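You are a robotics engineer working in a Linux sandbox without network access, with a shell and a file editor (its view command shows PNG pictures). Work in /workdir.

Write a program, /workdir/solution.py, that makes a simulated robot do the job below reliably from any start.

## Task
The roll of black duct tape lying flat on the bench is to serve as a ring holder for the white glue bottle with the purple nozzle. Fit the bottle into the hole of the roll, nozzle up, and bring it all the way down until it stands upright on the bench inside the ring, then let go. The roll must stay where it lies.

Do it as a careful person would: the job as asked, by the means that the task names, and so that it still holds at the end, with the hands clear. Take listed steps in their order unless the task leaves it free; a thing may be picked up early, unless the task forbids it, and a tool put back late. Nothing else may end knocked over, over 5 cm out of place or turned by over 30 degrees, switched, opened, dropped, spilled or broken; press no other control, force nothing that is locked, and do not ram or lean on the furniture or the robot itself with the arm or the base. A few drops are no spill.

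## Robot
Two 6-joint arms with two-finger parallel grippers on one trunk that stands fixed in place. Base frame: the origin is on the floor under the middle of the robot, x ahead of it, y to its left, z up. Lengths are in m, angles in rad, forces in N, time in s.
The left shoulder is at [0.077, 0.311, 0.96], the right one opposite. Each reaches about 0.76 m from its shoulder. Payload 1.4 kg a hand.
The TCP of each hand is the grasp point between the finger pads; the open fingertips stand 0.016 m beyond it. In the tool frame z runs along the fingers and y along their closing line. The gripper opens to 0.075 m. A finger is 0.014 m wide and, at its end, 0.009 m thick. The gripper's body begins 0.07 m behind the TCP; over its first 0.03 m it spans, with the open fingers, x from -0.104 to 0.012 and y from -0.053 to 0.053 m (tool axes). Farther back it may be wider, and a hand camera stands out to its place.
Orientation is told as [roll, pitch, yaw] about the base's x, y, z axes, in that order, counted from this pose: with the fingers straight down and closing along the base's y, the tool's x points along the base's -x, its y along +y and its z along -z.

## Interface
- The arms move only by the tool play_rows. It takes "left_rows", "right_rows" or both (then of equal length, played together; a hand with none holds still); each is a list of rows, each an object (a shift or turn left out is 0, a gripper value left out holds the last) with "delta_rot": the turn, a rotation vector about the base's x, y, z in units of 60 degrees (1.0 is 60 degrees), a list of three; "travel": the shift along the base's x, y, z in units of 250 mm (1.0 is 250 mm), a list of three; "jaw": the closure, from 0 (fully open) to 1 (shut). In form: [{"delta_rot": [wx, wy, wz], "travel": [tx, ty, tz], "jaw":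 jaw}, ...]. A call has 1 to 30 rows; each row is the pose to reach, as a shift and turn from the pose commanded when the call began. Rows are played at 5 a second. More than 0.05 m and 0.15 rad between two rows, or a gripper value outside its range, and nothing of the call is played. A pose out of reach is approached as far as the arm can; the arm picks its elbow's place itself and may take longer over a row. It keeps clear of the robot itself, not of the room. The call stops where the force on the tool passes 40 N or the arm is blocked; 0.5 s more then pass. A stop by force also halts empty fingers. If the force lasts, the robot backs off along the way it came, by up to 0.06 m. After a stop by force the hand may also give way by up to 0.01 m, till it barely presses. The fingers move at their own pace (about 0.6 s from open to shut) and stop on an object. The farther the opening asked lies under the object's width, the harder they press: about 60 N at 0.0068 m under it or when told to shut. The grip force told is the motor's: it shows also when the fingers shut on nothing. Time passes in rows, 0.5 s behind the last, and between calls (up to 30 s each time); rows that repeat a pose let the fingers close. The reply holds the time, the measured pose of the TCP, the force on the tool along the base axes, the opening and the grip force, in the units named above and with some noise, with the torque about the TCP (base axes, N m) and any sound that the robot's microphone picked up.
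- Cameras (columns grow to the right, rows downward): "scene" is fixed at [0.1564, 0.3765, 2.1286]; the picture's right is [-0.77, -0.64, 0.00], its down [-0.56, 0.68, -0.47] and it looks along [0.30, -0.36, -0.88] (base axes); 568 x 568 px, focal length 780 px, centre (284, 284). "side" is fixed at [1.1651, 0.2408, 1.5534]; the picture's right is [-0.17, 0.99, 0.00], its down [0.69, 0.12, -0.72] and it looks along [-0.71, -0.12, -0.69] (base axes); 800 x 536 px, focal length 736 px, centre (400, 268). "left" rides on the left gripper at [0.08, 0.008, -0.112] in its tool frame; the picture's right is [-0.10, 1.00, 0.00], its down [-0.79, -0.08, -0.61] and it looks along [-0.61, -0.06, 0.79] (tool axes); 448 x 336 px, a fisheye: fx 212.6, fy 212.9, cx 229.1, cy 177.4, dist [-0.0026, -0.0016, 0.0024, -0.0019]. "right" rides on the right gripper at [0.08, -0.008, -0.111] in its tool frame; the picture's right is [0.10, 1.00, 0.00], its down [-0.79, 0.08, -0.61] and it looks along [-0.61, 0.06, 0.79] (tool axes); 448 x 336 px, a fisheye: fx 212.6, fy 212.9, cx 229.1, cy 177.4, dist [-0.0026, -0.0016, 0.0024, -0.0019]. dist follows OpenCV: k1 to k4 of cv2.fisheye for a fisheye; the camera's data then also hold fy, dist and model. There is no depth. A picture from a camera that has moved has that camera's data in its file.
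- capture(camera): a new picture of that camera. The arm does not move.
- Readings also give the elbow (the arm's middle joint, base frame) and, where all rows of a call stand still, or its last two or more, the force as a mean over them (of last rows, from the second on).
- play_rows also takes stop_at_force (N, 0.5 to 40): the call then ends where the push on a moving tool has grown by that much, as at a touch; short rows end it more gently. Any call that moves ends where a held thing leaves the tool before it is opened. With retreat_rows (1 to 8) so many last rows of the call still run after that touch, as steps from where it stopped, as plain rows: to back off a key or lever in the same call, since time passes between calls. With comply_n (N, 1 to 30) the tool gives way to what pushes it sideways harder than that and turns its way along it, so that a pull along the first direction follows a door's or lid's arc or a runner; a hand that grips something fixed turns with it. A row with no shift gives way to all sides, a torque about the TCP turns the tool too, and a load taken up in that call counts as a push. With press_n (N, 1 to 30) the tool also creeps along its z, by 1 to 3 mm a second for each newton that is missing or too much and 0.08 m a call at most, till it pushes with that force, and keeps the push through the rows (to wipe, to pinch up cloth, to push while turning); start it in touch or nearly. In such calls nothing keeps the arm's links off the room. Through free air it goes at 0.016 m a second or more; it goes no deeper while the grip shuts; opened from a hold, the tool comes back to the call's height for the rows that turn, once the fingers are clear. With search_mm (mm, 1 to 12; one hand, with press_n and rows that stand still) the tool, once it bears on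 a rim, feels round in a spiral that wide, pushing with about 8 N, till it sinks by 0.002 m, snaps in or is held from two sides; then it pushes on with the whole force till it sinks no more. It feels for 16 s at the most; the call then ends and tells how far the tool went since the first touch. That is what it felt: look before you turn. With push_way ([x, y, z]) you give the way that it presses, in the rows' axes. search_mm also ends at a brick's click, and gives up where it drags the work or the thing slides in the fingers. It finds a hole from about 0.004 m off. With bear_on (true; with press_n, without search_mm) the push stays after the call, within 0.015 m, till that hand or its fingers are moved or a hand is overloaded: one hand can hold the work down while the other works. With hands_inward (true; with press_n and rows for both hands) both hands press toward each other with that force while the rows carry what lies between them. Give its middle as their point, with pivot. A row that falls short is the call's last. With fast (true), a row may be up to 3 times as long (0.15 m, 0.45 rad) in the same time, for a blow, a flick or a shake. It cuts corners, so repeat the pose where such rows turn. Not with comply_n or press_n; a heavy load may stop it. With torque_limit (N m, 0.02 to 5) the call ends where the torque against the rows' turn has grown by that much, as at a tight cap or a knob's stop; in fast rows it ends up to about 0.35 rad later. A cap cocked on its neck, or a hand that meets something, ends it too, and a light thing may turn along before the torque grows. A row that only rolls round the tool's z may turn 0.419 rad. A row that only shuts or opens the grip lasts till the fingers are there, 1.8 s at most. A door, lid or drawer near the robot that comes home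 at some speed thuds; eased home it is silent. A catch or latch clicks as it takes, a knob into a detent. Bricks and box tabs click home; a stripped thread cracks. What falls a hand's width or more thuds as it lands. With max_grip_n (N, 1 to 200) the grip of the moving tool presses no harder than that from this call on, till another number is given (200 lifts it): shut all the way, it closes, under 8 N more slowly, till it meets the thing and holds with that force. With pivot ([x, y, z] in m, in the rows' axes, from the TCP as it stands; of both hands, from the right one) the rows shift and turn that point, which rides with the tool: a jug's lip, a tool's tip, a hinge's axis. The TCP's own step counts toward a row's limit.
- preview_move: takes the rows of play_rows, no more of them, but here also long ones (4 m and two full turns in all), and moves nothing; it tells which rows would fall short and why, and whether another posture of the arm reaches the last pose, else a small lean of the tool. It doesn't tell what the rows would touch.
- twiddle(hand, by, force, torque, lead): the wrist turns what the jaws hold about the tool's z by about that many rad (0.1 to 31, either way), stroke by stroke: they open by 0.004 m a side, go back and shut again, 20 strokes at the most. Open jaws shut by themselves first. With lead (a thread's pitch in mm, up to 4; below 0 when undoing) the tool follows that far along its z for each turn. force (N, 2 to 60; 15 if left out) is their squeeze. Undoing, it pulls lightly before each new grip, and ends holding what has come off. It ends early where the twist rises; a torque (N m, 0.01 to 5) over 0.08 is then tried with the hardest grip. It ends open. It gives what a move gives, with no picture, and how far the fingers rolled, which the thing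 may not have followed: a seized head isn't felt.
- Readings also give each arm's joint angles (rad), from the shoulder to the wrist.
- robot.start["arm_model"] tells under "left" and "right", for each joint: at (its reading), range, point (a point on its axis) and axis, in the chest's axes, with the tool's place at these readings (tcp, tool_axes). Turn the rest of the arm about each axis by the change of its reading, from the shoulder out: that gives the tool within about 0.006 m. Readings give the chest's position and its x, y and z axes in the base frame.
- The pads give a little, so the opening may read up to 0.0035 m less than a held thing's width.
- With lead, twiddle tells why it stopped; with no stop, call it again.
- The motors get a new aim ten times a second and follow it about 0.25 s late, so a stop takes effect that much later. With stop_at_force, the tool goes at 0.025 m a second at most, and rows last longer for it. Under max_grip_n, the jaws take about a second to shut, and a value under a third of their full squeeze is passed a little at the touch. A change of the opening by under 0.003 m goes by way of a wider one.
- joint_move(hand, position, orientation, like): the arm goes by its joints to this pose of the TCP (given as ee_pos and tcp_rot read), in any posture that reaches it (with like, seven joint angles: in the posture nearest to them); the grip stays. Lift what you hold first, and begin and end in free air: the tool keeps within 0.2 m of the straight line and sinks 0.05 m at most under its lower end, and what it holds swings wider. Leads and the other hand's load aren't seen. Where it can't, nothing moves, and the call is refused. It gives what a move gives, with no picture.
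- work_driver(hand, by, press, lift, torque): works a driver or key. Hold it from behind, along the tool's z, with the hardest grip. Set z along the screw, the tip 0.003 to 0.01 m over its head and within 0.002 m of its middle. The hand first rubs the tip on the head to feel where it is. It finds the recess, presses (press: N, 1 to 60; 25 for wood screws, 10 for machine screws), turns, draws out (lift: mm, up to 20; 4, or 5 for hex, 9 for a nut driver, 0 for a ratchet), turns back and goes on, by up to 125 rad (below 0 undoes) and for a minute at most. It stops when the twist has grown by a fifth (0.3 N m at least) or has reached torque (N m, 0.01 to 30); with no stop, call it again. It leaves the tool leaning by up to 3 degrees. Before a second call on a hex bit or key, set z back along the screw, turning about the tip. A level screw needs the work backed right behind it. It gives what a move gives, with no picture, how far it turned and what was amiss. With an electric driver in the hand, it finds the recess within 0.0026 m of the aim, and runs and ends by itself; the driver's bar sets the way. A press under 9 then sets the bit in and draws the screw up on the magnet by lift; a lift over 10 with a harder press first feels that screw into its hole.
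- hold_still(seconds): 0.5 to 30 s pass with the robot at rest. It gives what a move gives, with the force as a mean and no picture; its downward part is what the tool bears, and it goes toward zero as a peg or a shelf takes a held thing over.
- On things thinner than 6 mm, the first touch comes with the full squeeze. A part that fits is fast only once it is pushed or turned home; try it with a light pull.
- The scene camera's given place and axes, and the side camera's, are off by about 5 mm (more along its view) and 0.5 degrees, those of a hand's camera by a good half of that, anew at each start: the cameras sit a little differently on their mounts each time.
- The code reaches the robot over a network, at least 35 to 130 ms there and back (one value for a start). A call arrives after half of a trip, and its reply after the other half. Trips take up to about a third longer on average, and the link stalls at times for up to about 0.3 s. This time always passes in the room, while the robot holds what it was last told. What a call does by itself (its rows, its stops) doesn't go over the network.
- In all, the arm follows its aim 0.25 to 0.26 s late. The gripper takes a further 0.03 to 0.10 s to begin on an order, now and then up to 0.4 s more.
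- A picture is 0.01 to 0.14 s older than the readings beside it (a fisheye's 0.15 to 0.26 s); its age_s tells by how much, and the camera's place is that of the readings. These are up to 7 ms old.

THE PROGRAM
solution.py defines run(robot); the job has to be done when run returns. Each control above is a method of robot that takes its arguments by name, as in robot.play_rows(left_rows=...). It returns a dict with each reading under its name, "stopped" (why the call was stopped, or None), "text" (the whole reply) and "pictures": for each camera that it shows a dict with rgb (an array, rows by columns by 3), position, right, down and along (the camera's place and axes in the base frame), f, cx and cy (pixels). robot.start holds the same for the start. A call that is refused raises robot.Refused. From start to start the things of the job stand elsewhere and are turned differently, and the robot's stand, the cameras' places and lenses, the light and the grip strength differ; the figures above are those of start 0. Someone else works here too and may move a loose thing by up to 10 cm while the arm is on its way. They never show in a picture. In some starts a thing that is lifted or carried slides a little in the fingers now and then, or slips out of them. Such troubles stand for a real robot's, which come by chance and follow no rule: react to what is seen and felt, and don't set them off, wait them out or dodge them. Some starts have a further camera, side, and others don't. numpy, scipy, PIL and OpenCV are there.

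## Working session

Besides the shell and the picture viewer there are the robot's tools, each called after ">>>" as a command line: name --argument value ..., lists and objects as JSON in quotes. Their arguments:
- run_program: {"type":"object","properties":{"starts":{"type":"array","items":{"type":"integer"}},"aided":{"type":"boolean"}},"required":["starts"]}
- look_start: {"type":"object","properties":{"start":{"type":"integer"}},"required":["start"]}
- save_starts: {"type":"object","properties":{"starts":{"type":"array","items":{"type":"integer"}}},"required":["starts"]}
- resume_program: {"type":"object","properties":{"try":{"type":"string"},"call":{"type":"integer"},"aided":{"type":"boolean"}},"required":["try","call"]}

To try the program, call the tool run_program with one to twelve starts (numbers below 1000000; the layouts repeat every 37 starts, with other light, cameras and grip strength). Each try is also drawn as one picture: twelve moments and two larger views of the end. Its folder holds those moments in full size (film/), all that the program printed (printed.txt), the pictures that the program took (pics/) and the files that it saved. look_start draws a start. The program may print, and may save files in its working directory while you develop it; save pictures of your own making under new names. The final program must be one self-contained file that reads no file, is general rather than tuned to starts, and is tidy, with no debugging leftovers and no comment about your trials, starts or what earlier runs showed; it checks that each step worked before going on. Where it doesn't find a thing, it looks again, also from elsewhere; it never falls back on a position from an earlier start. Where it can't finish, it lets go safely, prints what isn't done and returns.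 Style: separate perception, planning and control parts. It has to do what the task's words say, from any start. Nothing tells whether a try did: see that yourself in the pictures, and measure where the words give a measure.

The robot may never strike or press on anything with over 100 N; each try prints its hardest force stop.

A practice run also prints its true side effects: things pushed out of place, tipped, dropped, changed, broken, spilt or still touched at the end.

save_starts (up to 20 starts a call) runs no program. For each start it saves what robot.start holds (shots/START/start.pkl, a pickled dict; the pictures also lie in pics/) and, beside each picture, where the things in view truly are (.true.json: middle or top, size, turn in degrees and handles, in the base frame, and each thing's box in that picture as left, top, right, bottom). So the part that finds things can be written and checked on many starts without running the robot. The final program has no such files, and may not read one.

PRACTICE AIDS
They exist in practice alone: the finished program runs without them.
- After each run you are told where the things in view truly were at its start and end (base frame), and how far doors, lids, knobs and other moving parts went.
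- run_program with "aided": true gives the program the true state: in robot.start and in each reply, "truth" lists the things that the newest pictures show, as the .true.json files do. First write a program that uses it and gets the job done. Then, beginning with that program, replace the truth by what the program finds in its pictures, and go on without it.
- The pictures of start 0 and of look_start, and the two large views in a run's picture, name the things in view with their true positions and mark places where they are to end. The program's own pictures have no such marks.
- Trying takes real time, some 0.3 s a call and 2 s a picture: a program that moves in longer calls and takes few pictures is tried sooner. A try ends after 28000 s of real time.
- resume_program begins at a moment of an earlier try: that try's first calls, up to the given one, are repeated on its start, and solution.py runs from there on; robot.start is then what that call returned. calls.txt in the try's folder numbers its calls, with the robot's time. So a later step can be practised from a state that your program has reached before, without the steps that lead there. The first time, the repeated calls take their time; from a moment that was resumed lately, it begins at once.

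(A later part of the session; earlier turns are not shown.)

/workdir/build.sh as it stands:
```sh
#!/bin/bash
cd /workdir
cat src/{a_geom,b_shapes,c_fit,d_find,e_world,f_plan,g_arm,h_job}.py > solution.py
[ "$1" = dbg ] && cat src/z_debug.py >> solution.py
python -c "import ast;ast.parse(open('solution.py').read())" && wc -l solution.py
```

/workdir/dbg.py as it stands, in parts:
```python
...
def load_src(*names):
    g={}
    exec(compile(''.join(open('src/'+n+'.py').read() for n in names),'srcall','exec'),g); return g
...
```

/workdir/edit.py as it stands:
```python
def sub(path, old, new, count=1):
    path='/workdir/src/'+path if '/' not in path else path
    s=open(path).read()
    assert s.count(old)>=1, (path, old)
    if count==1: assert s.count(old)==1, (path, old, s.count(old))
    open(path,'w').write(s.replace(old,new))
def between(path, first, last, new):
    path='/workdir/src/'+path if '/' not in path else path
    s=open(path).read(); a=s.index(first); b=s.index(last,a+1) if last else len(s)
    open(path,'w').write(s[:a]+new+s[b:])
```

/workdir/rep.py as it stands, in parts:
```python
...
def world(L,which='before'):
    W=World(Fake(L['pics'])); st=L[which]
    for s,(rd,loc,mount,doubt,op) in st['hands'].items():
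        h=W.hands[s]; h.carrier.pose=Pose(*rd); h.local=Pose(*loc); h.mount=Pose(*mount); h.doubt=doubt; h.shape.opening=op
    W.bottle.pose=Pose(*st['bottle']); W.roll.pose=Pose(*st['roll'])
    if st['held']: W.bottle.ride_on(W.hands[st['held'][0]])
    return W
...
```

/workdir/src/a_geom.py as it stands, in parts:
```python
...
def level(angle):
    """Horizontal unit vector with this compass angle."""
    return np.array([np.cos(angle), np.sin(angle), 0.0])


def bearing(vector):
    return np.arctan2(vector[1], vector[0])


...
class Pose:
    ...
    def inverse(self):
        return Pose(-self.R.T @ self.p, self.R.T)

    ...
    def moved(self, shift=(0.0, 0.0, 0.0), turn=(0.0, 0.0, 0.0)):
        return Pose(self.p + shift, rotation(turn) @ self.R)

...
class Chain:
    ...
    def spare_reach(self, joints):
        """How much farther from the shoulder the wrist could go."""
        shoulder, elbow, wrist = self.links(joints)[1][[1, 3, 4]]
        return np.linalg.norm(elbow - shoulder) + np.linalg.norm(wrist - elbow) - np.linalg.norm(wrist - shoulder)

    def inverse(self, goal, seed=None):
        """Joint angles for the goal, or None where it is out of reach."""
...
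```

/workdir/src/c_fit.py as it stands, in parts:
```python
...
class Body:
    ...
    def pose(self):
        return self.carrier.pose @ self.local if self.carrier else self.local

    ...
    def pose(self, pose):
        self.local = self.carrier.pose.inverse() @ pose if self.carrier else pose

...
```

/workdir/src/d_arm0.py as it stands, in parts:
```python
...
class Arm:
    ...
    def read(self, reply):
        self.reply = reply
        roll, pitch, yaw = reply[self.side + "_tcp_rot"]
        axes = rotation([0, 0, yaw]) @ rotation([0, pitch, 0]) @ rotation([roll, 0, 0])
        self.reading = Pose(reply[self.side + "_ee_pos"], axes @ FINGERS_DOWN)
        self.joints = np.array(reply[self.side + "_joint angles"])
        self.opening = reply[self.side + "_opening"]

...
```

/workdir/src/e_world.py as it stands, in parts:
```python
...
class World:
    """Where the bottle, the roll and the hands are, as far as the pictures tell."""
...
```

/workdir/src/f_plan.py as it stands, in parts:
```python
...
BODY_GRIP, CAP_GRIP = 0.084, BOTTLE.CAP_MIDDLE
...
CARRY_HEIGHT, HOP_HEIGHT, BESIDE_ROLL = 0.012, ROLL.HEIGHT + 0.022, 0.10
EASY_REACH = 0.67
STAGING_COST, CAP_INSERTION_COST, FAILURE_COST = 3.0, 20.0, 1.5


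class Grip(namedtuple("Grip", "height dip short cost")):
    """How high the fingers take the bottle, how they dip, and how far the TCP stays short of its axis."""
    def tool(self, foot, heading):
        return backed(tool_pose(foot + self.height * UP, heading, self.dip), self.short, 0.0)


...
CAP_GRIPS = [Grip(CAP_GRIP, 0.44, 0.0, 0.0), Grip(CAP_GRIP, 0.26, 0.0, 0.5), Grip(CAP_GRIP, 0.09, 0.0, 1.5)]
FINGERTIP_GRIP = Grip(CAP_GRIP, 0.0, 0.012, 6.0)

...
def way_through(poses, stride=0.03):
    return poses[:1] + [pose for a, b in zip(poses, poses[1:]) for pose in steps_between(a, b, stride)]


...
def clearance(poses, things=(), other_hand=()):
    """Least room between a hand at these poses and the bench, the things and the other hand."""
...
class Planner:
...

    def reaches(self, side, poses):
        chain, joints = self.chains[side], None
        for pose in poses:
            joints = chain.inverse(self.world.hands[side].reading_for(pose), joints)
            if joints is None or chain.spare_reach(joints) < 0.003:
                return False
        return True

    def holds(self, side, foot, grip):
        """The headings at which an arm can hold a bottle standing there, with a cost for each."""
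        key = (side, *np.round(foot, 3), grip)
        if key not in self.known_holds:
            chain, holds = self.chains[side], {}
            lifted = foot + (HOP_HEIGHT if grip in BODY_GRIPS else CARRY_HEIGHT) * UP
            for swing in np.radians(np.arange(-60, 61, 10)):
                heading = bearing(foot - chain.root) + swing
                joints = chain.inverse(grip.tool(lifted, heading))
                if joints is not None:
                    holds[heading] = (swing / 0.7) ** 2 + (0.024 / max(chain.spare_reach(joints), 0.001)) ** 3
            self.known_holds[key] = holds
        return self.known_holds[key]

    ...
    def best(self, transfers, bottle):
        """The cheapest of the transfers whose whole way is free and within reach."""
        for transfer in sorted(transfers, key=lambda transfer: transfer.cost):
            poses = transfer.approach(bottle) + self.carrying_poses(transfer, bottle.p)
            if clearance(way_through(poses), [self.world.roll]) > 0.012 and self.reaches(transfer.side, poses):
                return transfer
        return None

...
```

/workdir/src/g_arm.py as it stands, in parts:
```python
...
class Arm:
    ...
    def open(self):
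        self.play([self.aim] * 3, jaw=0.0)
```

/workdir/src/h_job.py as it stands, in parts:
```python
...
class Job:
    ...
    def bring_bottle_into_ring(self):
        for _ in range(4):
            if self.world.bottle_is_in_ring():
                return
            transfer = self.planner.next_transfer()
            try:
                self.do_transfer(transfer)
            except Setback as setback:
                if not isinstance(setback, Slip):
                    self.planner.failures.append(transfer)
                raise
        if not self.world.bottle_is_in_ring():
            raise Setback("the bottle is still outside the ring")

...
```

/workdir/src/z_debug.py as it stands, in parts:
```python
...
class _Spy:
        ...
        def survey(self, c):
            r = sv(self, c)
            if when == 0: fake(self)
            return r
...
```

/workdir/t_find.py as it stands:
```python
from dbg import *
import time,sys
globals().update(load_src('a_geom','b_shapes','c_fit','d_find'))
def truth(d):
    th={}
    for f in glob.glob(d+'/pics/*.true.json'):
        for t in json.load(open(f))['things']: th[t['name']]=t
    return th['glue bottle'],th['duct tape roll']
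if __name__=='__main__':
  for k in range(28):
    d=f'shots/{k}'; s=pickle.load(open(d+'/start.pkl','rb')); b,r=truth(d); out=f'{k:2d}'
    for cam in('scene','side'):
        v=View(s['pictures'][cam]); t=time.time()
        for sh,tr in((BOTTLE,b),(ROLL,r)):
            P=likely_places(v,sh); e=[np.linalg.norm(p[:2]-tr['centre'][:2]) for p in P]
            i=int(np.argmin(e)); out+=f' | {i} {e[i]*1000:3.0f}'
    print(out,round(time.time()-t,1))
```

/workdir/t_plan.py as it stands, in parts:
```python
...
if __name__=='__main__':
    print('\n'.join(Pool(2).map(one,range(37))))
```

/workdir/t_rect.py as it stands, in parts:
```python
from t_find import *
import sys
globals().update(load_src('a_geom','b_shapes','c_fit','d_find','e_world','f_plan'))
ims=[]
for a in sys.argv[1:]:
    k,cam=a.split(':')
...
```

>>> run_program --starts '[30,67,104,1029,1066,1103,1140,1177,36,73,1146,1183]' --aided true

```text
start 30: the program ran to its end; ended at 463 s after 185 calls; force stops 0; side effects: none; picture: runs/035_start30/film.png
truly, at the start (base frame, m): glue bottle middle [0.803, 0.075, 0.887], turned -75.0 degrees; strand board bench top middle [1.117, -0.4, 0.791], turned -90.0 degrees; duct tape roll middle [0.731, -0.065, 0.825], turned -52.0 degrees
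truly, at the end (base frame, m): glue bottle middle [0.732, -0.066, 0.887], turned -161.0 degrees; strand board bench top middle [1.117, -0.4, 0.791], turned -90.0 degrees; duct tape roll middle [0.731, -0.065, 0.825], turned -52.0 degrees; oil dish middle [0.255, -0.575, 0.82], turned -90.0 degrees; paint brush middle [0.41, -0.63, 0.808], turned 94.0 degrees; pencil middle [0.475, -0.605, 0.804], turned -98.0 degrees; beeswax block middle [0.325, -0.69, 0.811], turned -78.0 degrees; seam roller middle [0.669, -0.451, 0.812], turned -122.0 degrees; eraser middle [0.525, -0.68, 0.806], turned -65.0 degrees
truly, parts that move: pliers handle turns from 0 (shut) to 28 (open) degrees: 0 at the start, 0 to 0 on the way, 0 at the end; roller wheel turns from 0 (shut) to 360 (open) degrees: -0.2 at the start, -0.2 to -0.2 on the way, -0.2 at the end
left h0.141 dip0 -17>-63 to [0.69 0.03] c26.8
Setback: the grip closed from 0.029 m to 0.000 m
left h0.141 dip0 -7>-63 to [0.69 0.03] c16.4
right h0.084 dip20 28>20 to [ 0.73 -0.06] c3.0
Setback: the grip closed from 0.043 m to 0.009 m
right h0.084 dip20 27>20 to [ 0.72 -0.06] c1.8
Setback: the grip closed from 0.042 m to 0.028 m
right h0.084 dip20 27>20 to [ 0.72 -0.06] c1.4
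Done: the bottle stands upright on the bench inside the roll.

start 67: the program ran to its end; ended at 110 s after 50 calls; force stops 0; side effects: none; picture: runs/035_start67/film.png
truly, at the start (base frame, m): glue bottle middle [0.803, 0.075, 0.887], turned -75.0 degrees; strand board bench top middle [1.117, -0.4, 0.791], turned -90.0 degrees; duct tape roll middle [0.731, -0.065, 0.825], turned -52.0 degrees
truly, at the end (base frame, m): glue bottle middle [0.803, 0.075, 0.887], turned -75.0 degrees; strand board bench top middle [1.117, -0.4, 0.791], turned -90.0 degrees; duct tape roll middle [0.731, -0.065, 0.825], turned -52.0 degrees; oil dish middle [0.255, -0.575, 0.82], turned -90.0 degrees; paint brush middle [0.41, -0.63, 0.808], turned 94.0 degrees; pencil middle [0.475, -0.605, 0.804], turned -98.0 degrees; beeswax block middle [0.325, -0.69, 0.811], turned -78.0 degrees; seam roller middle [0.669, -0.451, 0.812], turned -122.0 degrees
Setback: no arm can take the bottle to the roll
Setback: no arm can take the bottle to the roll
Setback: no arm can take the bottle to the roll
Setback: no arm can take the bottle to the roll
Setback: no arm can take the bottle to the roll
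Setback: no arm can take the bottle to the roll
Setback: no arm can take the bottle to the roll
Setback: no arm can take the bottle to the roll
Setback: no arm can take the bottle to the roll
Setback: no arm can take the bottle to the roll
Setback: no arm can take the bottle to the roll
Setback: no arm can take the bottle to the roll
Setback: no arm can take the bottle to the roll
Setback: no arm can take the bottle to the roll
Setback: no arm can take the bottle to the roll
Setback: no arm can take the bottle to the roll
Not done: the bottle does not stand inside the roll.

start 104: the program ran to its end; ended at 181 s after 86 calls; force stops 0; side effects: none; picture: runs/035_start104/film.png
truly, at the start (base frame, m): glue bottle middle [0.803, 0.075, 0.887], turned -75.0 degrees; strand board bench top middle [1.117, -0.4, 0.791], turned -90.0 degrees; duct tape roll middle [0.731, -0.065, 0.825], turned -52.0 degrees
truly, at the end (base frame, m): glue bottle middle [0.732, -0.064, 0.887], turned -138.0 degrees; strand board bench top middle [1.117, -0.4, 0.791], turned -90.0 degrees; duct tape roll middle [0.731, -0.065, 0.825], turned -52.0 degrees; oil dish middle [0.255, -0.575, 0.82], turned -90.0 degrees; paint brush middle [0.41, -0.63, 0.808], turned 94.0 degrees; pencil middle [0.475, -0.605, 0.804], turned -98.0 degrees; beeswax block middle [0.325, -0.69, 0.811], turned -78.0 degrees; seam roller middle [0.67, -0.451, 0.812], turned -122.0 degrees
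truly, parts that move: pliers handle turns from 0 (shut) to 28 (open) degrees: 0 at the start, 0 to 0 on the way, 0 at the end; roller wheel turns from 0 (shut) to 360 (open) degrees: -0.2 at the start, -0.2 to -0.2 on the way, -0.2 at the end
left h0.141 dip0 -17>-64 to [0.69 0.02] c54.9
right h0.084 dip20 37>19 to [ 0.73 -0.07] c5.1
Done: the bottle stands upright on the bench inside the roll.

start 1029: the program ran to its end; ended at 198 s after 90 calls; force stops 0; side effects: none; picture: runs/035_start1029/film.png
truly, at the start (base frame, m): glue bottle middle [0.803, 0.075, 0.887], turned -75.0 degrees; strand board bench top middle [1.117, -0.4, 0.791], turned -90.0 degrees; duct tape roll middle [0.731, -0.065, 0.825], turned -52.0 degrees
truly, at the end (base frame, m): glue bottle middle [0.732, -0.065, 0.887], turned -150.0 degrees; strand board bench top middle [1.117, -0.4, 0.791], turned -90.0 degrees; duct tape roll middle [0.731, -0.065, 0.825], turned -52.0 degrees; oil dish middle [0.255, -0.575, 0.82], turned -90.0 degrees; paint brush middle [0.41, -0.63, 0.808], turned 94.0 degrees; pencil middle [0.475, -0.605, 0.804], turned -98.0 degrees; beeswax block middle [0.325, -0.69, 0.811], turned -78.0 degrees; seam roller middle [0.669, -0.451, 0.812], turned -122.0 degrees; eraser middle [0.525, -0.68, 0.806], turned -65.0 degrees
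truly, parts that move: pliers handle turns from 0 (shut) to 28 (open) degrees: 0 at the start, 0 to 0 on the way, 0 at the end; roller wheel turns from 0 (shut) to 360 (open) degrees: -0.2 at the start, -0.2 to -0.2 on the way, -0.2 at the end
left h0.141 dip0 -7>-73 to [0.69 0.03] c25.9
right h0.084 dip20 28>20 to [ 0.73 -0.06] c4.0
Done: the bottle stands upright on the bench inside the roll.

start 1066: the program ran to its end; ended at 190 s after 89 calls; force stops 0; side effects: none; picture: runs/035_start1066/film.png
truly, at the start (base frame, m): glue bottle middle [0.803, 0.075, 0.887], turned -75.0 degrees; strand board bench top middle [1.117, -0.4, 0.791], turned -90.0 degrees; duct tape roll middle [0.731, -0.065, 0.825], turned -52.0 degrees
truly, at the end (base frame, m): glue bottle middle [0.731, -0.064, 0.887], turned -154.0 degrees; strand board bench top middle [1.117, -0.4, 0.791], turned -90.0 degrees; duct tape roll middle [0.731, -0.065, 0.825], turned -52.0 degrees; oil dish middle [0.255, -0.575, 0.82], turned -90.0 degrees; paint brush middle [0.41, -0.63, 0.808], turned 94.0 degrees; pencil middle [0.475, -0.605, 0.804], turned -98.0 degrees; beeswax block middle [0.325, -0.69, 0.811], turned -78.0 degrees; seam roller middle [0.669, -0.451, 0.812], turned -122.0 degrees; eraser middle [0.525, -0.68, 0.806], turned -65.0 degrees; roller wheel middle [0.708, -0.389, 0.816], turned to -0.2 degrees (shut 0.0, open 360.0)
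truly, parts that move: pliers handle turns from 0 (shut) to 28 (open) degrees: 0 at the start, 0 to 0 on the way, 0 at the end; roller wheel turns from 0 (shut) to 360 (open) degrees: -0.2 at the start, -0.2 to -0.2 on the way, -0.2 at the end
left h0.141 dip0 -7>-73 to [0.68 0.03] c18.2
right h0.084 dip20 38>20 to [ 0.72 -0.06] c2.1
Done: the bottle stands upright on the bench inside the roll.

start 1103: the program ran to its end; ended at 178 s after 86 calls; force stops 0; side effects: none; picture: runs/035_start1103/film.png
truly, at the start (base frame, m): glue bottle middle [0.803, 0.075, 0.887], turned -75.0 degrees; strand board bench top middle [1.117, -0.4, 0.791], turned -90.0 degrees; duct tape roll middle [0.731, -0.065, 0.825], turned -52.0 degrees
truly, at the end (base frame, m): glue bottle middle [0.732, -0.066, 0.887], turned -148.0 degrees; strand board bench top middle [1.117, -0.4, 0.791], turned -90.0 degrees; duct tape roll middle [0.731, -0.065, 0.825], turned -52.0 degrees; oil dish middle [0.255, -0.575, 0.82], turned -90.0 degrees; paint brush middle [0.41, -0.63, 0.808], turned 94.0 degrees; pencil middle [0.475, -0.605, 0.804], turned -98.0 degrees; beeswax block middle [0.325, -0.69, 0.811], turned -78.0 degrees; seam roller middle [0.67, -0.451, 0.812], turned -122.0 degrees; eraser middle [0.525, -0.68, 0.806], turned -65.0 degrees; roller wheel middle [0.709, -0.388, 0.816], turned to -0.2 degrees (shut 0.0, open 360.0)
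truly, parts that move: pliers handle turns from 0 (shut) to 28 (open) degrees: 0 at the start, 0 to 0 on the way, 0 at the end; roller wheel turns from 0 (shut) to 360 (open) degrees: -0.2 at the start, -0.2 to -0.2 on the way, -0.2 at the end
left h0.141 dip0 -7>-74 to [0.68 0.03] c15.6
right h0.084 dip20 28>20 to [ 0.72 -0.06] c1.6
Done: the bottle stands upright on the bench inside the roll.

start 1140: the program ran to its end; ended at 426 s after 170 calls; force stops 0; side effects: none; picture: runs/035_start1140/film.png
truly, at the start (base frame, m): glue bottle middle [0.803, 0.075, 0.887], turned -75.0 degrees; strand board bench top middle [1.117, -0.4, 0.791], turned -90.0 degrees; duct tape roll middle [0.731, -0.065, 0.825], turned -52.0 degrees
truly, at the end (base frame, m): glue bottle middle [0.731, -0.066, 0.887], turned -160.0 degrees; strand board bench top middle [1.117, -0.4, 0.791], turned -90.0 degrees; duct tape roll middle [0.731, -0.065, 0.825], turned -52.0 degrees; oil dish middle [0.255, -0.575, 0.82], turned -90.0 degrees; paint brush middle [0.41, -0.63, 0.808], turned 94.0 degrees; pencil middle [0.475, -0.605, 0.804], turned -98.0 degrees; beeswax block middle [0.325, -0.69, 0.811], turned -78.0 degrees; seam roller middle [0.669, -0.451, 0.812], turned -122.0 degrees
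truly, parts that move: pliers handle turns from 0 (shut) to 28 (open) degrees: 0 at the start, 0 to 0 on the way, 0 at the end; roller wheel turns from 0 (shut) to 360 (open) degrees: -0.2 at the start, -0.2 to -0.2 on the way, -0.2 at the end; tape release button slides from 0 (shut) to 3 (open) mm: -0 at the start, -0 to -0 on the way, -0 at the end
left h0.141 dip0 -17>-63 to [0.69 0.03] c51.4
Setback: the grip closed from 0.029 m to 0.000 m
left h0.141 dip5 -10>-53 to [0.69 0.03] c9.9
right h0.084 dip20 28>19 to [ 0.73 -0.07] c3.2
Setback: the grip closed from 0.042 m to 0.000 m
right h0.084 dip20 27>19 to [ 0.73 -0.07] c1.9
Setback: the grip closed from 0.042 m to 0.036 m
right h0.084 dip20 27>19 to [ 0.73 -0.07] c1.9
Done: the bottle stands upright on the bench inside the roll.

start 1177: the program ran to its end; ended at 190 s after 91 calls; force stops 0; side effects: none; picture: runs/035_start1177/film.png
truly, at the start (base frame, m): glue bottle middle [0.803, 0.075, 0.887], turned -75.0 degrees; strand board bench top middle [1.117, -0.4, 0.791], turned -90.0 degrees; duct tape roll middle [0.731, -0.065, 0.825], turned -52.0 degrees
truly, at the end (base frame, m): glue bottle middle [0.732, -0.066, 0.887], turned -147.0 degrees; strand board bench top middle [1.117, -0.4, 0.791], turned -90.0 degrees; duct tape roll middle [0.731, -0.065, 0.825], turned -52.0 degrees; oil dish middle [0.255, -0.575, 0.82], turned -90.0 degrees; paint brush middle [0.41, -0.63, 0.808], turned 94.0 degrees; pencil middle [0.475, -0.605, 0.804], turned -98.0 degrees; beeswax block middle [0.325, -0.69, 0.811], turned -78.0 degrees; seam roller middle [0.669, -0.451, 0.812], turned -122.0 degrees; eraser middle [0.525, -0.68, 0.806], turned -65.0 degrees; roller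 wheel middle [0.708, -0.389, 0.816], turned to -0.2 degrees (shut 0.0, open 360.0)
truly, parts that move: pliers handle turns from 0 (shut) to 28 (open) degrees: 0 at the start, 0 to 0 on the way, 0 at the end; roller wheel turns from 0 (shut) to 360 (open) degrees: -0.2 at the start, -0.2 to -0.2 on the way, -0.2 at the end
left h0.141 dip0 -6>-73 to [0.69 0.04] c27.8
right h0.084 dip20 28>20 to [ 0.73 -0.06] c3.7
Done: the bottle stands upright on the bench inside the roll.

start 36: the program ran to its end; ended at 172 s after 89 calls; force stops 0; side effects: none; picture: runs/035_start36/film.png
truly, at the start (base frame, m): glue bottle middle [0.667, 0.211, 0.887], turned -88.0 degrees; strand board bench top middle [1.117, -0.4, 0.791], turned -90.0 degrees; duct tape roll middle [0.726, -0.052, 0.825], turned -52.0 degrees
truly, at the end (base frame, m): glue bottle middle [0.728, -0.053, 0.887], turned -159.0 degrees; strand board bench top middle [1.117, -0.4, 0.791], turned -90.0 degrees; duct tape roll middle [0.726, -0.052, 0.825], turned -52.0 degrees; oil dish middle [0.255, -0.575, 0.82], turned -90.0 degrees; paint brush middle [0.41, -0.63, 0.808], turned 94.0 degrees; pencil middle [0.475, -0.605, 0.804], turned -98.0 degrees; beeswax block middle [0.325, -0.69, 0.811], turned -78.0 degrees; seam roller middle [0.669, -0.451, 0.812], turned -122.0 degrees
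truly, parts that move: pliers handle turns from 0 (shut) to 28 (open) degrees: 0 at the start, 0 to 0 on the way, 0 at the end; roller wheel turns from 0 (shut) to 360 (open) degrees: -0.2 at the start, -0.2 to -0.2 on the way, -0.2 at the end; tape release button slides from 0 (shut) to 3 (open) mm: -0 at the start, -0 to -0 on the way, -0 at the end
left h0.141 dip25 21>-35 to [0.67 0.02] c7.5
right h0.084 dip20 37>19 to [ 0.73 -0.06] c1.9
Done: the bottle stands upright on the bench inside the roll.

start 73: the program ran to its end; ended at 171 s after 87 calls; force stops 0; side effects: none; picture: runs/035_start73/film.png
truly, at the start (base frame, m): glue bottle middle [0.667, 0.211, 0.887], turned -88.0 degrees; strand board bench top middle [1.117, -0.4, 0.791], turned -90.0 degrees; duct tape roll middle [0.726, -0.052, 0.825], turned -52.0 degrees
truly, at the end (base frame, m): glue bottle middle [0.725, -0.053, 0.887], turned -152.0 degrees; strand board bench top middle [1.117, -0.4, 0.791], turned -90.0 degrees; duct tape roll middle [0.726, -0.052, 0.825], turned -52.0 degrees; oil dish middle [0.255, -0.575, 0.82], turned -90.0 degrees; paint brush middle [0.41, -0.63, 0.808], turned 94.0 degrees; pencil middle [0.475, -0.605, 0.804], turned -98.0 degrees; beeswax block middle [0.325, -0.69, 0.811], turned -78.0 degrees; seam roller middle [0.669, -0.451, 0.812], turned -122.0 degrees
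truly, parts that move: pliers handle turns from 0 (shut) to 28 (open) degrees: 0 at the start, 0 to 0 on the way, 0 at the end; roller wheel turns from 0 (shut) to 360 (open) degrees: -0.2 at the start, -0.2 to -0.2 on the way, -0.2 at the end; tape release button slides from 0 (shut) to 3 (open) mm: -0 at the start, -0 to -0 on the way, -0 at the end
left h0.141 dip25 13>-43 to [0.67 0.04] c8.6
right h0.084 dip20 29>21 to [ 0.73 -0.04] c3.1
Done: the bottle stands upright on the bench inside the roll.

start 1146: the program ran to its end; ended at 176 s after 91 calls; force stops 0; side effects: none; picture: runs/035_start1146/film.png
truly, at the start (base frame, m): glue bottle middle [0.667, 0.211, 0.887], turned -88.0 degrees; strand board bench top middle [1.117, -0.4, 0.791], turned -90.0 degrees; duct tape roll middle [0.726, -0.052, 0.825], turned -52.0 degrees
truly, at the end (base frame, m): glue bottle middle [0.727, -0.053, 0.887], turned -161.0 degrees; strand board bench top middle [1.117, -0.4, 0.791], turned -90.0 degrees; duct tape roll middle [0.726, -0.052, 0.825], turned -52.0 degrees; oil dish middle [0.255, -0.575, 0.82], turned -90.0 degrees; paint brush middle [0.41, -0.63, 0.808], turned 94.0 degrees; pencil middle [0.475, -0.605, 0.804], turned -98.0 degrees; beeswax block middle [0.325, -0.69, 0.811], turned -78.0 degrees; seam roller middle [0.669, -0.451, 0.812], turned -122.0 degrees
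truly, parts that move: pliers handle turns from 0 (shut) to 28 (open) degrees: 0 at the start, 0 to 0 on the way, 0 at the end; roller wheel turns from 0 (shut) to 360 (open) degrees: -0.2 at the start, -0.2 to -0.2 on the way, -0.2 at the end; tape release button slides from 0 (shut) to 3 (open) mm: -0 at the start, -0 to -0 on the way, -0 at the end
left h0.141 dip25 21>-44 to [0.67 0.03] c9.3
right h0.084 dip20 28>20 to [ 0.73 -0.05] c3.5
Done: the bottle stands upright on the bench inside the roll.

start 1183: the program ran to its end; ended at 310 s after 139 calls; force stops 0; side effects: none; picture: runs/035_start1183/film.png
truly, at the start (base frame, m): glue bottle middle [0.667, 0.211, 0.887], turned -88.0 degrees; strand board bench top middle [1.117, -0.4, 0.791], turned -90.0 degrees; duct tape roll middle [0.726, -0.052, 0.825], turned -52.0 degrees
truly, at the end (base frame, m): glue bottle middle [0.728, -0.053, 0.887], turned -154.0 degrees; strand board bench top middle [1.117, -0.4, 0.791], turned -90.0 degrees; duct tape roll middle [0.726, -0.052, 0.825], turned -52.0 degrees; oil dish middle [0.255, -0.575, 0.82], turned -90.0 degrees; paint brush middle [0.41, -0.63, 0.808], turned 94.0 degrees; pencil middle [0.475, -0.605, 0.804], turned -98.0 degrees; beeswax block middle [0.325, -0.69, 0.811], turned -78.0 degrees
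truly, parts that move: pliers handle turns from 0 (shut) to 28 (open) degrees: 0 at the start, 0 to 0 on the way, 0 at the end; roller wheel turns from 0 (shut) to 360 (open) degrees: -0.2 at the start, -0.2 to -0.2 on the way, -0.2 at the end; tape release button slides from 0 (shut) to 3 (open) mm: -0 at the start, -0 to -0 on the way, -0 at the end
left h0.141 dip15 21>-44 to [0.69 0.02] c15.4
Setback: the grip closed from 0.029 m to 0.000 m
left h0.141 dip15 21>-45 to [0.68 0.01] c15.2
Setback: the grip closed from 0.029 m to 0.009 m
left h0.141 dip15 9>-44 to [0.69 0.02] c14.8
right h0.084 dip20 27>29 to [ 0.74 -0.06] c20.7
Done: the bottle stands upright on the bench inside the roll.
```

```bash
cd /workdir && for d in runs/035_*; do echo $d; grep -E "spare|do_transfer|\!" $d/trace.txt | cut -c1-110 | awk '{printf "%s;", $0} END {print ""}' | sed 's/  */ /g; s/np.float64//g' | cut -c1-900; done; cat > t_abs.py <<'E'
from t_find import *
globals().update(load_src('a_geom','b_shapes','c_fit','d_find','e_world','f_plan'))
from multiprocessing import Pool
class R:
    def capture(self,camera): return self.start
def one(k):
    d=f'shots/{k}'; s=pickle.load(open(d+'/start.pkl','rb')); b,r=truth(d); out=[]
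    for cam in ('scene','side'):
        rob=R(); rob.start=s; W=World(rob)
        ok=cam in s['pictures'] and W.survey([cam])
        out+=[*(W.bottle.pose.p[:2]-b['centre'][:2]),*(W.roll.pose.p[:2]-r['centre'][:2])] if ok else [np.nan]*4
    return [k,*(1000*np.array(out))]
if __name__=='__main__':
    A=np.array(Pool(2).map(one,sorted(int(x.split('/')[1]) for x in glob.glob('shots/*'))))
    print('sd',np.nanstd(A[:,1:],0),'\nmax',np.nanmax(abs(A[:,1:]),0),'\nnan',np.isnan(A).sum(0), len(A)); print(A[np.isnan(A[:,1])|(abs(A[:,1:5]).max(1)>22)].round(0))
E
python t_abs.py
```

```text
runs/035_start1029
 0.0 do_transfer left h0.141 dip0 -7>-73 to [0.69 0.03] c25.9; 53.5 spare {'right': (105.1), 'left': (0.0)}; 92.2 spare {'left': (10.2)}; 100.8 do_transfer right h0.084 dip20 28>20 to [ 0.73 -0.06] c4.0; 140.5 spare {'left': (56.0), 'right': (18.8)}; 163.9 spare {'right': (9.1)}; 170.3 spare {'right': (31.0)};
runs/035_start104
 0.0 do_transfer left h0.141 dip0 -17>-64 to [0.69 0.02] c54.9; 47.0 spare {'right': (103.9), 'left': (12.0)}; 76.4 spare {'left': (21.7)}; 84.6 do_transfer right h0.084 dip20 37>19 to [ 0.73 -0.07] c5.1; 123.1 spare {'left': (110.7), 'right': (14.1)}; 147.6 spare {'right': (5.8)}; 153.8 spare {'right': (24.4)};
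runs/035_start1066
 0.0 do_transfer left h0.141 dip0 -7>-73 to [0.68 0.03] c18.2; 50.0 spare {'right': (105.5), 'left': (2.6)}; 88.4 spare {'left': (12.0)}; 97.1 do_transfer right h0.084 dip20 38>20 to [ 0.72 -0.06] c2.1; 133.6 spare {'left': (76.0), 'right': (19.6)}; 156.6 spare {'right': (12.2)}; 163.2 spare {'right': (26.3)};
runs/035_start1103
 0.0 do_transfer left h0.141 dip0 -7>-74 to [0.68 0.03] c15.6; 49.6 spare {'right': (107.8), 'left': (4.1)}; 85.3 spare {'left': (13.0)}; 93.1 do_transfer right h0.084 dip20 28>20 to [ 0.72 -0.06] c1.6; 127.5 spare {'left': (55.3), 'right': (25.4)}; 145.2 spare {'right': (14.6)}; 151.2 spare {'right': (32.8)};
runs/035_start1140
 0.0 do_transfer left h0.141 dip0 -17>-63 to [0.69 0.03] c51.4; 51.5 spare {'right': (106.5), 'left': (9.3)}; 67.7 ! do_transfer the grip closed from 0.029 m to 0.000 m; 94.8 do_transfer left h0.141 dip5 -10>-53 to [0.69 0.03] c9.9; 141.5 spare {'left': (19.4), 'right': (106.3)}; 167.8 spare {'left': (45.3)}; 177.8 do_transfer right h0.084 dip20 28>19 to [ 0.73 -0.07] c3.2; 213.5 spare {'left': (136.8), 'right': (34.4)}; 223.6 ! insert the grip closed from 0.042 m to 0.000 m; 223.6 spare {'right': (27.2)}; 223.6 ! do_transfer the grip closed from 0.042 m to 0.000 m; 250.0 do_transfer right h0.084 dip20 27>19 to [ 0.73 -0.07] c1.9; 292.3 ! pick_up the grip closed from 0.042 m to 0.036 m; 292.3 spare {'right': (26.2), 'left': (41.0)}; 292.3 ! do_transfer the grip closed from 0.042 m to 0.036 m; 329.4 do_transfer right h0.084 dip20 27>19 to [ 0.73 -0.07] c1.9; 371.9 spare {'right': (54.2), 
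runs/035_start1146
 0.0 do_transfer left h0.141 dip25 21>-44 to [0.67 0.03] c9.3; 47.7 spare {'right': (81.5), 'left': (76.8)}; 82.6 spare {'left': (48.6)}; 92.8 do_transfer right h0.084 dip20 28>20 to [ 0.73 -0.05] c3.5; 125.7 spare {'left': (120.2), 'right': (40.7)}; 143.6 spare {'right': (18.9)}; 149.7 spare {'right': (29.7)};
runs/035_start1177
 0.0 do_transfer left h0.141 dip0 -6>-73 to [0.69 0.04] c27.8; 48.4 spare {'right': (109.4), 'left': (7.9)}; 89.0 spare {'left': (19.4)}; 96.5 do_transfer right h0.084 dip20 28>20 to [ 0.73 -0.06] c3.7; 134.4 spare {'left': (78.6), 'right': (25.5)}; 156.9 spare {'right': (14.1)}; 163.2 spare {'right': (24.8)};
runs/035_start1183
 0.0 do_transfer left h0.141 dip15 21>-44 to [0.69 0.02] c15.4; 45.6 ! pick_up the grip closed from 0.029 m to 0.000 m; 45.6 spare {'right': (73.1), 'left': (101.4)}; 45.6 ! do_transfer the grip closed from 0.029 m to 0.000 m; 67.5 do_transfer left h0.141 dip15 21>-45 to [0.68 0.01] c15.2; 109.0 spare {'left': (98.6), 'right': (73.1)}; 114.0 ! do_transfer the grip closed from 0.029 m to 0.009 m; 144.5 do_transfer left h0.141 dip15 9>-44 to [0.69 0.02] c14.8; 185.3 spare {'left': (107.1), 'right': (73.1)}; 215.2 spare {'left': (60.5)}; 225.2 do_transfer right h0.084 dip20 27>29 to [ 0.74 -0.06] c20.7; 261.3 spare {'left': (145.4), 'right': (38.9)}; 277.8 spare {'right': (19.0)}; 283.8 spare {'right': (29.9)};
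runs/035_start30
 0.0 do_transfer left h0.141 dip0 -17>-63 to [0.69 0.03] c26.8; 49.1 spare {'right': (99.5), 'left': (8.4)}; 53.5 ! do_transfer the grip closed from 0.029 m to 0.000 m; 82.4 do_transfer left h0.141 dip0 -7>-63 to [0.69 0.03] c16.4; 129.5 spare {'left': (14.1), 'right': (118.3)}; 161.5 spare {'left': (23.6)}; 170.4 do_transfer right h0.084 dip20 28>20 to [ 0.73 -0.06] c3.0; 206.4 spare {'left': (106.1), 'right': (24.9)}; 219.6 ! insert the grip closed from 0.043 m to 0.009 m; 219.6 spare {'right': (20.9), 'left': (145.8)}; 219.6 ! do_transfer the grip closed from 0.043 m to 0.009 m; 260.4 do_transfer right h0.084 dip20 27>20 to [ 0.72 -0.06] c1.8; 301.7 spare {'right': (22.2), 'left': (160.5)}; 311.9 ! insert the grip closed from 0.042 m to 0.028 m; 311.9 spare {'right': (18.8)}; 311.9 ! do_transfer the grip closed from 0.042 m to 0.028 m; 339.3 spare {'right': (43.5)}; 362.8 do_transfer 
runs/035_start36
 0.0 do_transfer left h0.141 dip25 21>-35 to [0.67 0.02] c7.5; 42.8 spare {'right': (79.7), 'left': (69.5)}; 73.1 spare {'left': (40.1)}; 84.2 do_transfer right h0.084 dip20 37>19 to [ 0.73 -0.06] c1.9; 116.6 spare {'left': (114.6), 'right': (37.6)}; 138.8 spare {'right': (18.7)}; 145.4 spare {'right': (31.8)};
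runs/035_start67

runs/035_start73
 0.0 do_transfer left h0.141 dip25 13>-43 to [0.67 0.04] c8.6; 44.0 spare {'right': (85.3), 'left': (85.9)}; 72.8 spare {'left': (46.9)}; 83.1 do_transfer right h0.084 dip20 29>21 to [ 0.73 -0.04] c3.1; 118.8 spare {'left': (53.2), 'right': (45.8)}; 137.1 spare {'right': (23.3)}; 143.2 spare {'right': (34.1)};
sd [7.5543 6.531  7.5183 6.4843 4.1371 3.716  4.0492 3.6127] 
max [18.3436 16.9244 18.6983 14.4682 11.7491  9.5861 12.7999 10.2115] 
nan [0 0 0 0 0 0 0 0 0] 77
[]grep: warning: stray \ before !
grep: warning: stray \ before !
grep: warning: stray \ before !
grep: warning: stray \ before !
grep: warning: stray \ before !
grep: warning: stray \ before !
grep: warning: stray \ before !
grep: warning: stray \ before !
grep: warning: stray \ before !
grep: warning: stray \ before !
grep: warning: stray \ before !
grep: warning: stray \ before !
```

```bash
cd /workdir && python - <<'E'
from edit import *
sub('f_plan.py','''EASY_REACH = 0.67
STAGING_COST, CAP_INSERTION_COST, FAILURE_COST = 3.0, 20.0, 1.5
''','''EASY_REACH = 0.67
# The fixed cameras may show the things this much farther off than they are.
SIGHT_ERROR = 0.02
STAGING_COST, CAP_INSERTION_COST, FAILURE_COST = 3.0, 50.0, 1.5
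''')
sub('f_plan.py','FINGERTIP_GRIP = Grip(CAP_GRIP, 0.0, 0.012, 6.0)','FINGERTIP_GRIP = Grip(CAP_GRIP, 0.0, 0.012, 3.0)')
sub('f_plan.py','''    def reaches(self, side, poses):''','''    def note_failure(self, transfer):
        """From now on that kind of grip costs more, and so does stretching an arm."""
        self.failures.append(transfer)
        self.known_holds.clear()

    def at_nearest(self, side, pose):
        """The pose where it would be if the cameras err on the far side."""
        return pose.moved(-SIGHT_ERROR * level(bearing(pose.p - self.chains[side].root)))

    def reaches(self, side, poses):''')
sub('f_plan.py','''                joints = chain.inverse(grip.tool(lifted, heading))
                if joints is not None:
                    holds[heading] = (swing / 0.7) ** 2 + (0.024 / max(chain.spare_reach(joints), 0.001)) ** 3
''','''                joints = chain.inverse(self.at_nearest(side, grip.tool(lifted, heading)))
                if joints is not None:
                    spare = chain.spare_reach(joints) - SIGHT_ERROR - grip.short
                    stretch = np.exp((0.024 - spare) / 0.007)
                    holds[heading] = (swing / 0.7) ** 2 + (1 + 2 * len(self.failures)) * stretch
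''')
sub('f_plan.py','''            if clearance(way_through(poses), [self.world.roll]) > 0.012 and self.reaches(transfer.side, poses):
                return transfer
''','''            nearest = [self.at_nearest(transfer.side, pose) for pose in poses]
            if clearance(way_through(poses), [self.world.roll]) > 0.012 and self.reaches(transfer.side, nearest):
                return transfer
''')
sub('h_job.py','self.planner.failures.append(transfer)','self.planner.note_failure(transfer)')
s=open('t_plan.py').read()
s=s.replace("def one(k):\n","import sys\ndef one(k):\n    k,dx=k\n")
s=s.replace("    edge=","    W.bottle.pose=W.bottle.pose.moved([dx,0,0]); W.roll.pose=W.roll.pose.moved([dx,0,0]); out+=f' {dx}'\n    edge=")
s=s.replace("map(one,range(37))","map(one,[(k,0) for k in range(37)] if len(sys.argv)<2 else [(int(k),dx) for k in sys.argv[1:] for dx in (-0.02,-0.01,0.01,0.02,0.03)])")
open('t_plan.py','w').write(s)
E
python t_plan.py; python t_plan.py 30 36 31 1
```

```text
 0 0 | l cap dip25 h10>-44 sk-73 c5.5 w(0.18,40) r11 d0.06 [0.67 0.02] edge119 | r body dip20 h28>20 sk-0 c0.7 w(0.34,-30) r11 w(0.30,-40) r1 4s
 1 0 | r cap dip15 h17>35 sk10 c5.1 w(0.22,-50) r11 d0.11 [ 0.66 -0.01] edge114 | r body dip25 h25>19 sk0 c0.1 w(0.26,-60) r11 w(0.26,-60) r1 4s
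 2 0 | r body dip20 h64>38 sk-18 c2.5 w(0.26,-30) r12 w(0.26,-40) r1 1s
 3 0 | l cap dip25 h10>-55 sk-89 c5.4 w(0.18,30) r11 d0.06 [0.64 0.03] edge42 | r body dip25 h30>21 sk-5 c0.1 w(0.34,-30) r11 w(0.34,-20) r1 4s
 4 0 | l cap dip25 h-0>-27 sk-70 c3.8 w(0.18,50) r11 d0.06 [0.57 0.15] edge67 | r body dip25 h41>22 sk-2 c0.2 w(0.38,-50) r11 w(0.26,-50) r1 7s
 5 0 | l body dip25 h-24>-40 sk-7 c0.7 w(0.18,40) r11 w(0.18,40) r1 1s
 6 0 | l cap dip15 h-33>3 sk37 c6.5 w(0.18,60) r11 d0.06 [ 0.66 -0.  ] edge108 | l body dip20 h-27>-35 sk7 c1.4 w(0.18,40) r11 w(0.18,40) r1 3s
 7 0 | l body dip25 h14>-24 sk-10 c1.1 w(0.18,50) r11 w(0.18,50) r1 1s
 8 0 | l body dip25 h-64>-32 sk16 c2.6 w(0.18,40) r11 w(0.18,40) r1 1s
 9 0 | l cap dip15 h-48>2 sk-24 c6.6 w(0.18,60) r11 d0.23 [ 0.65 -0.01] edge102 | r body dip25 h26>17 sk-1 c0.0 w(0.34,-30) r11 w(0.34,-30) r1 6s
10 0 | l body dip25 h14>-22 sk-10 c0.7 w(0.18,50) r11 w(0.18,50) r1 1s
11 0 | l body dip25 h9>-19 sk-3 c0.5 w(0.18,50) r11 w(0.18,50) r1 1s
12 0 | r body dip25 h57>25 sk-3 c0.8 w(0.30,-40) r11 w(0.34,-20) r1 1s
13 0 | l cap dip15 h-2>-41 sk-60 c5.3 w(0.18,40) r11 d0.23 [ 0.67 -0.06] edge66 | r body dip25 h22>13 sk3 c0.0 w(0.30,-50) r11 w(0.38,-20) r1 5s
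14 0 | r cap dip25 h15>34 sk70 c5.4 w(0.30,-60) r11 d0.03 [ 0.63 -0.05] edge78 | r body dip20 h-26>5 sk10 c2.8 w(0.34,-80) r11 w(0.30,-60) r1 4s
15 0 | l body dip20 h-57>-32 sk8 c1.8 w(0.18,40) r11 w(0.18,40) r1 1s
16 0 | l body dip25 h2>-23 sk-10 c0.6 w(0.18,50) r11 w(0.18,50) r1 1s
17 0 | l cap dip25 h6>-44 sk-81 c4.9 w(0.18,40) r11 d0.12 [0.63 0.05] edge82 | r body dip25 h31>23 sk-5 c0.1 w(0.30,-30) r11 w(0.30,-30) r1 4s
18 0 | l body dip25 h-6>-29 sk1 c0.2 w(0.18,50) r11 w(0.18,50) r1 1s
19 0 | l body dip25 h-52>-36 sk4 c0.7 w(0.18,40) r11 w(0.18,40) r1 1s
20 0 | l body dip25 h-50>-35 sk13 c1.0 w(0.18,40) r11 w(0.18,40) r1 1s
21 0 | r body dip20 h38>21 sk14 c3.9 w(0.38,-50) r11 w(0.30,-40) r1 5s
22 0 | l cap dip25 h10>-47 sk-79 c5.0 w(0.18,30) r11 d0.18 [0.63 0.01] edge75 | r body dip25 h29>21 sk-3 c0.0 w(0.26,-50) r11 w(0.26,-50) r1 5s
23 0 | l body dip20 h-24>-34 sk5 c4.0 w(0.18,40) r11 w(0.18,40) r1 3s
24 0 | l cap dip25 h-24>-17 sk-46 c4.0 w(0.18,50) r11 d0.15 [0.65 0.  ] edge103 | r body dip25 h27>14 sk-2 c0.1 w(0.30,-60) r11 w(0.34,-40) r1 7s
25 0 | r body dip20 h3>21 sk18 c2.9 w(0.42,-50) r11 w(0.30,-40) r1 1s
26 0 | l body dip25 h-24>-36 sk1 c0.0 w(0.18,40) r11 w(0.18,40) r1 1s
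27 0 | r body dip25 h29>24 sk5 c0.2 w(0.34,-50) r11 w(0.30,-30) r1 1s
28 0 | r body dip20 h3>19 sk7 c1.2 w(0.42,-50) r11 w(0.34,-30) r1 1s
29 0 | r body dip25 h29>14 sk1 c0.0 w(0.30,-60) r11 w(0.30,-40) r1 1s
30 0 | l cap dip0 h-17>-53 sk58 c56.6 w(0.18,30) r11 d0.12 [0.69 0.03] edge94 | l cap dip15 h-3>-43 sk-72 c8.7 w(0.18,40) r11 d0.00 [0.69 0.03] edge94 | r body dip20 h27>19 sk-1 c4.4 w(0.34,-30) r11 w(0.30,-40) r1 4s
31 0 | l cap dip5 h-30>-18 sk16 c8.6 w(0.18,50) r11 d0.11 [ 0.65 -0.01] edge100 | r body dip20 h-14>8 sk20 c4.0 w(0.34,-70) r11 w(0.38,-30) r1 5s
32 0 | r body dip25 h55>28 sk-1 c0.4 w(0.30,-40) r12 w(0.30,-30) r1 1s
33 0 | l cap dip15 h-28>-5 sk-36 c4.5 w(0.18,60) r11 d0.10 [0.64 0.02] edge93 | r body dip25 h29>21 sk-1 c0.1 w(0.34,-30) r11 w(0.34,-20) r1 5s
34 0 | l body dip20 h-7>-28 sk8 c0.9 w(0.18,50) r11 w(0.18,50) r1 1s
35 0 | l body dip25 h35>-29 sk-11 c2.9 w(0.18,40) r11 w(0.18,40) r1 1s
36 0 | l cap dip25 h22>-34 sk-70 c7.7 w(0.18,40) r11 d0.18 [0.67 0.03] edge70 | r body dip20 h28>20 sk-8 c2.3 w(0.26,-60) r11 w(0.26,-60) r1 6s
30 -0.02 | l cap dip0 h-7>-74 sk68 c15.6 w(0.18,20) r11 d0.12 [0.67 0.03] edge74 | r body dip20 h38>20 sk-0 c1.0 w(0.34,-30) r11 w(0.30,-40) r1 5s
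30 -0.01 | l cap dip0 h-17>-64 sk58 c27.0 w(0.18,20) r11 d0.12 [0.68 0.03] edge84 | r body dip20 h38>20 sk-21 c3.8 w(0.34,-30) r11 w(0.30,-40) r1 6s
30 0.01 | l cap dip0 h-17>-53 sk58 c171.1 w(0.18,30) r11 d0.12 [0.7  0.03] edge104 | l cap dip15 h-3>-43 sk-72 c18.8 w(0.18,40) r11 d0.00 [0.7  0.03] edge104 | r body dip20 h27>19 sk-2 c14.1 w(0.34,-30) r11 w(0.30,-40) r1 6s
30 0.02 | l cap dip0 h-16>-53 sk59 c615.8 w(0.18,30) r11 d0.12 [0.71 0.03] edge114 | r cap dip5 h27>19 sk-42 c51.8 w(0.30,-40) r11 w(0.30,-40) r1 5s
30 0.03 SETBACK no arm can take the bottle to the roll 4s
36 -0.02 | l cap dip25 h11>-45 sk-81 c5.9 w(0.18,40) r11 d0.18 [0.65 0.03] edge50 | r body dip20 h29>21 sk-7 c0.7 w(0.26,-60) r11 w(0.26,-60) r1 8s
36 -0.01 | l cap dip25 h12>-44 sk-80 c6.3 w(0.18,40) r11 d0.18 [0.66 0.03] edge60 | r body dip20 h29>21 sk-7 c1.1 w(0.26,-60) r11 w(0.26,-60) r1 7s
36 0.01 | l cap dip25 h22>-33 sk-70 c12.4 w(0.18,40) r11 d0.18 [0.68 0.03] edge80 | r body dip20 h28>20 sk-9 c6.8 w(0.26,-60) r11 w(0.26,-60) r1 8s
36 0.02 | l cap dip15 h22>-43 sk-70 c28.9 w(0.18,40) r11 d0.18 [0.69 0.03] edge90 | r body dip20 h28>20 sk1 c23.0 w(0.26,-60) r11 w(0.26,-60) r1 8s
36 0.03 | l cap dip15 h22>-43 sk-70 c89.2 w(0.18,40) r11 d0.18 [0.7  0.03] edge100 | r cap dip5 h27>20 sk0 c52.0 w(0.26,-60) r11 w(0.26,-60) r1 8s
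31 -0.02 | l cap dip5 h-51>13 sk-5 c8.0 w(0.18,60) r11 d0.08 [ 0.66 -0.  ] edge108 | r body dip25 h16>18 sk-2 c0.1 w(0.34,-40) r11 w(0.30,-40) r1 5s
31 -0.01 | l cap dip15 h-21>-7 sk25 c8.6 w(0.18,60) r11 d0.09 [ 0.65 -0.01] edge104 | r body dip20 h-14>8 sk19 c4.7 w(0.38,-60) r11 w(0.34,-40) r1 5s
31 0.01 | l cap dip5 h-20>-8 sk26 c9.2 w(0.18,60) r11 d0.11 [ 0.65 -0.01] edge104 | r body dip20 h-14>7 sk20 c4.3 w(0.34,-70) r11 w(0.38,-20) r1 5s
31 0.02 | l cap dip5 h-20>-7 sk26 c10.3 w(0.18,60) r11 d0.11 [ 0.66 -0.01] edge114 | r cap dip15 h-4>56 sk29 c5.4 w(0.46,-40) r11 d0.00 [ 0.66 -0.01] edge114 | r body dip25 h26>17 sk-1 c0.1 w(0.34,-30) r11 w(0.34,-30) r1 4s
31 0.03 | l cap dip0 h-20>-7 sk26 c12.6 w(0.18,60) r11 d0.11 [ 0.67 -0.01] edge124 | r cap dip15 h-5>45 sk29 c5.8 w(0.38,-50) r11 d0.00 [ 0.67 -0.01] edge124 | r body dip25 h25>17 sk9 c0.6 w(0.34,-30) r11 w(0.34,-30) r1 4s
 1 -0.02 | r cap dip15 h18>36 sk11 c4.2 w(0.22,-50) r11 d0.10 [ 0.65 -0.02] edge101 | r body dip25 h26>19 sk1 c0.0 w(0.22,-60) r11 w(0.22,-60) r1 6s
 1 -0.01 | r cap dip15 h18>36 sk11 c4.4 w(0.22,-50) r11 d0.11 [ 0.65 -0.01] edge104 | r body dip25 h26>19 sk1 c0.0 w(0.26,-60) r11 w(0.26,-60) r1 4s
 1 0.01 | r cap dip15 h17>35 sk10 c7.8 w(0.22,-50) r11 d0.11 [ 0.67 -0.01] edge124 | r body dip25 h25>18 sk0 c0.2 w(0.26,-60) r11 w(0.26,-60) r1 3s
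 1 0.02 | r cap dip15 h17>35 sk10 c18.0 w(0.22,-50) r11 d0.11 [ 0.68 -0.01] edge134 | r body dip20 h25>18 sk0 c0.6 w(0.26,-60) r11 w(0.26,-60) r1 3s
 1 0.03 | r cap dip15 h17>34 sk10 c55.7 w(0.22,-50) r11 d0.11 [ 0.69 -0.01] edge144 | r body dip20 h24>18 sk-0 c0.7 w(0.26,-60) r11 w(0.26,-60) r1 3s
```

```bash
cd /workdir && ./build.sh dbg
```

```text
1583 solution.py
```

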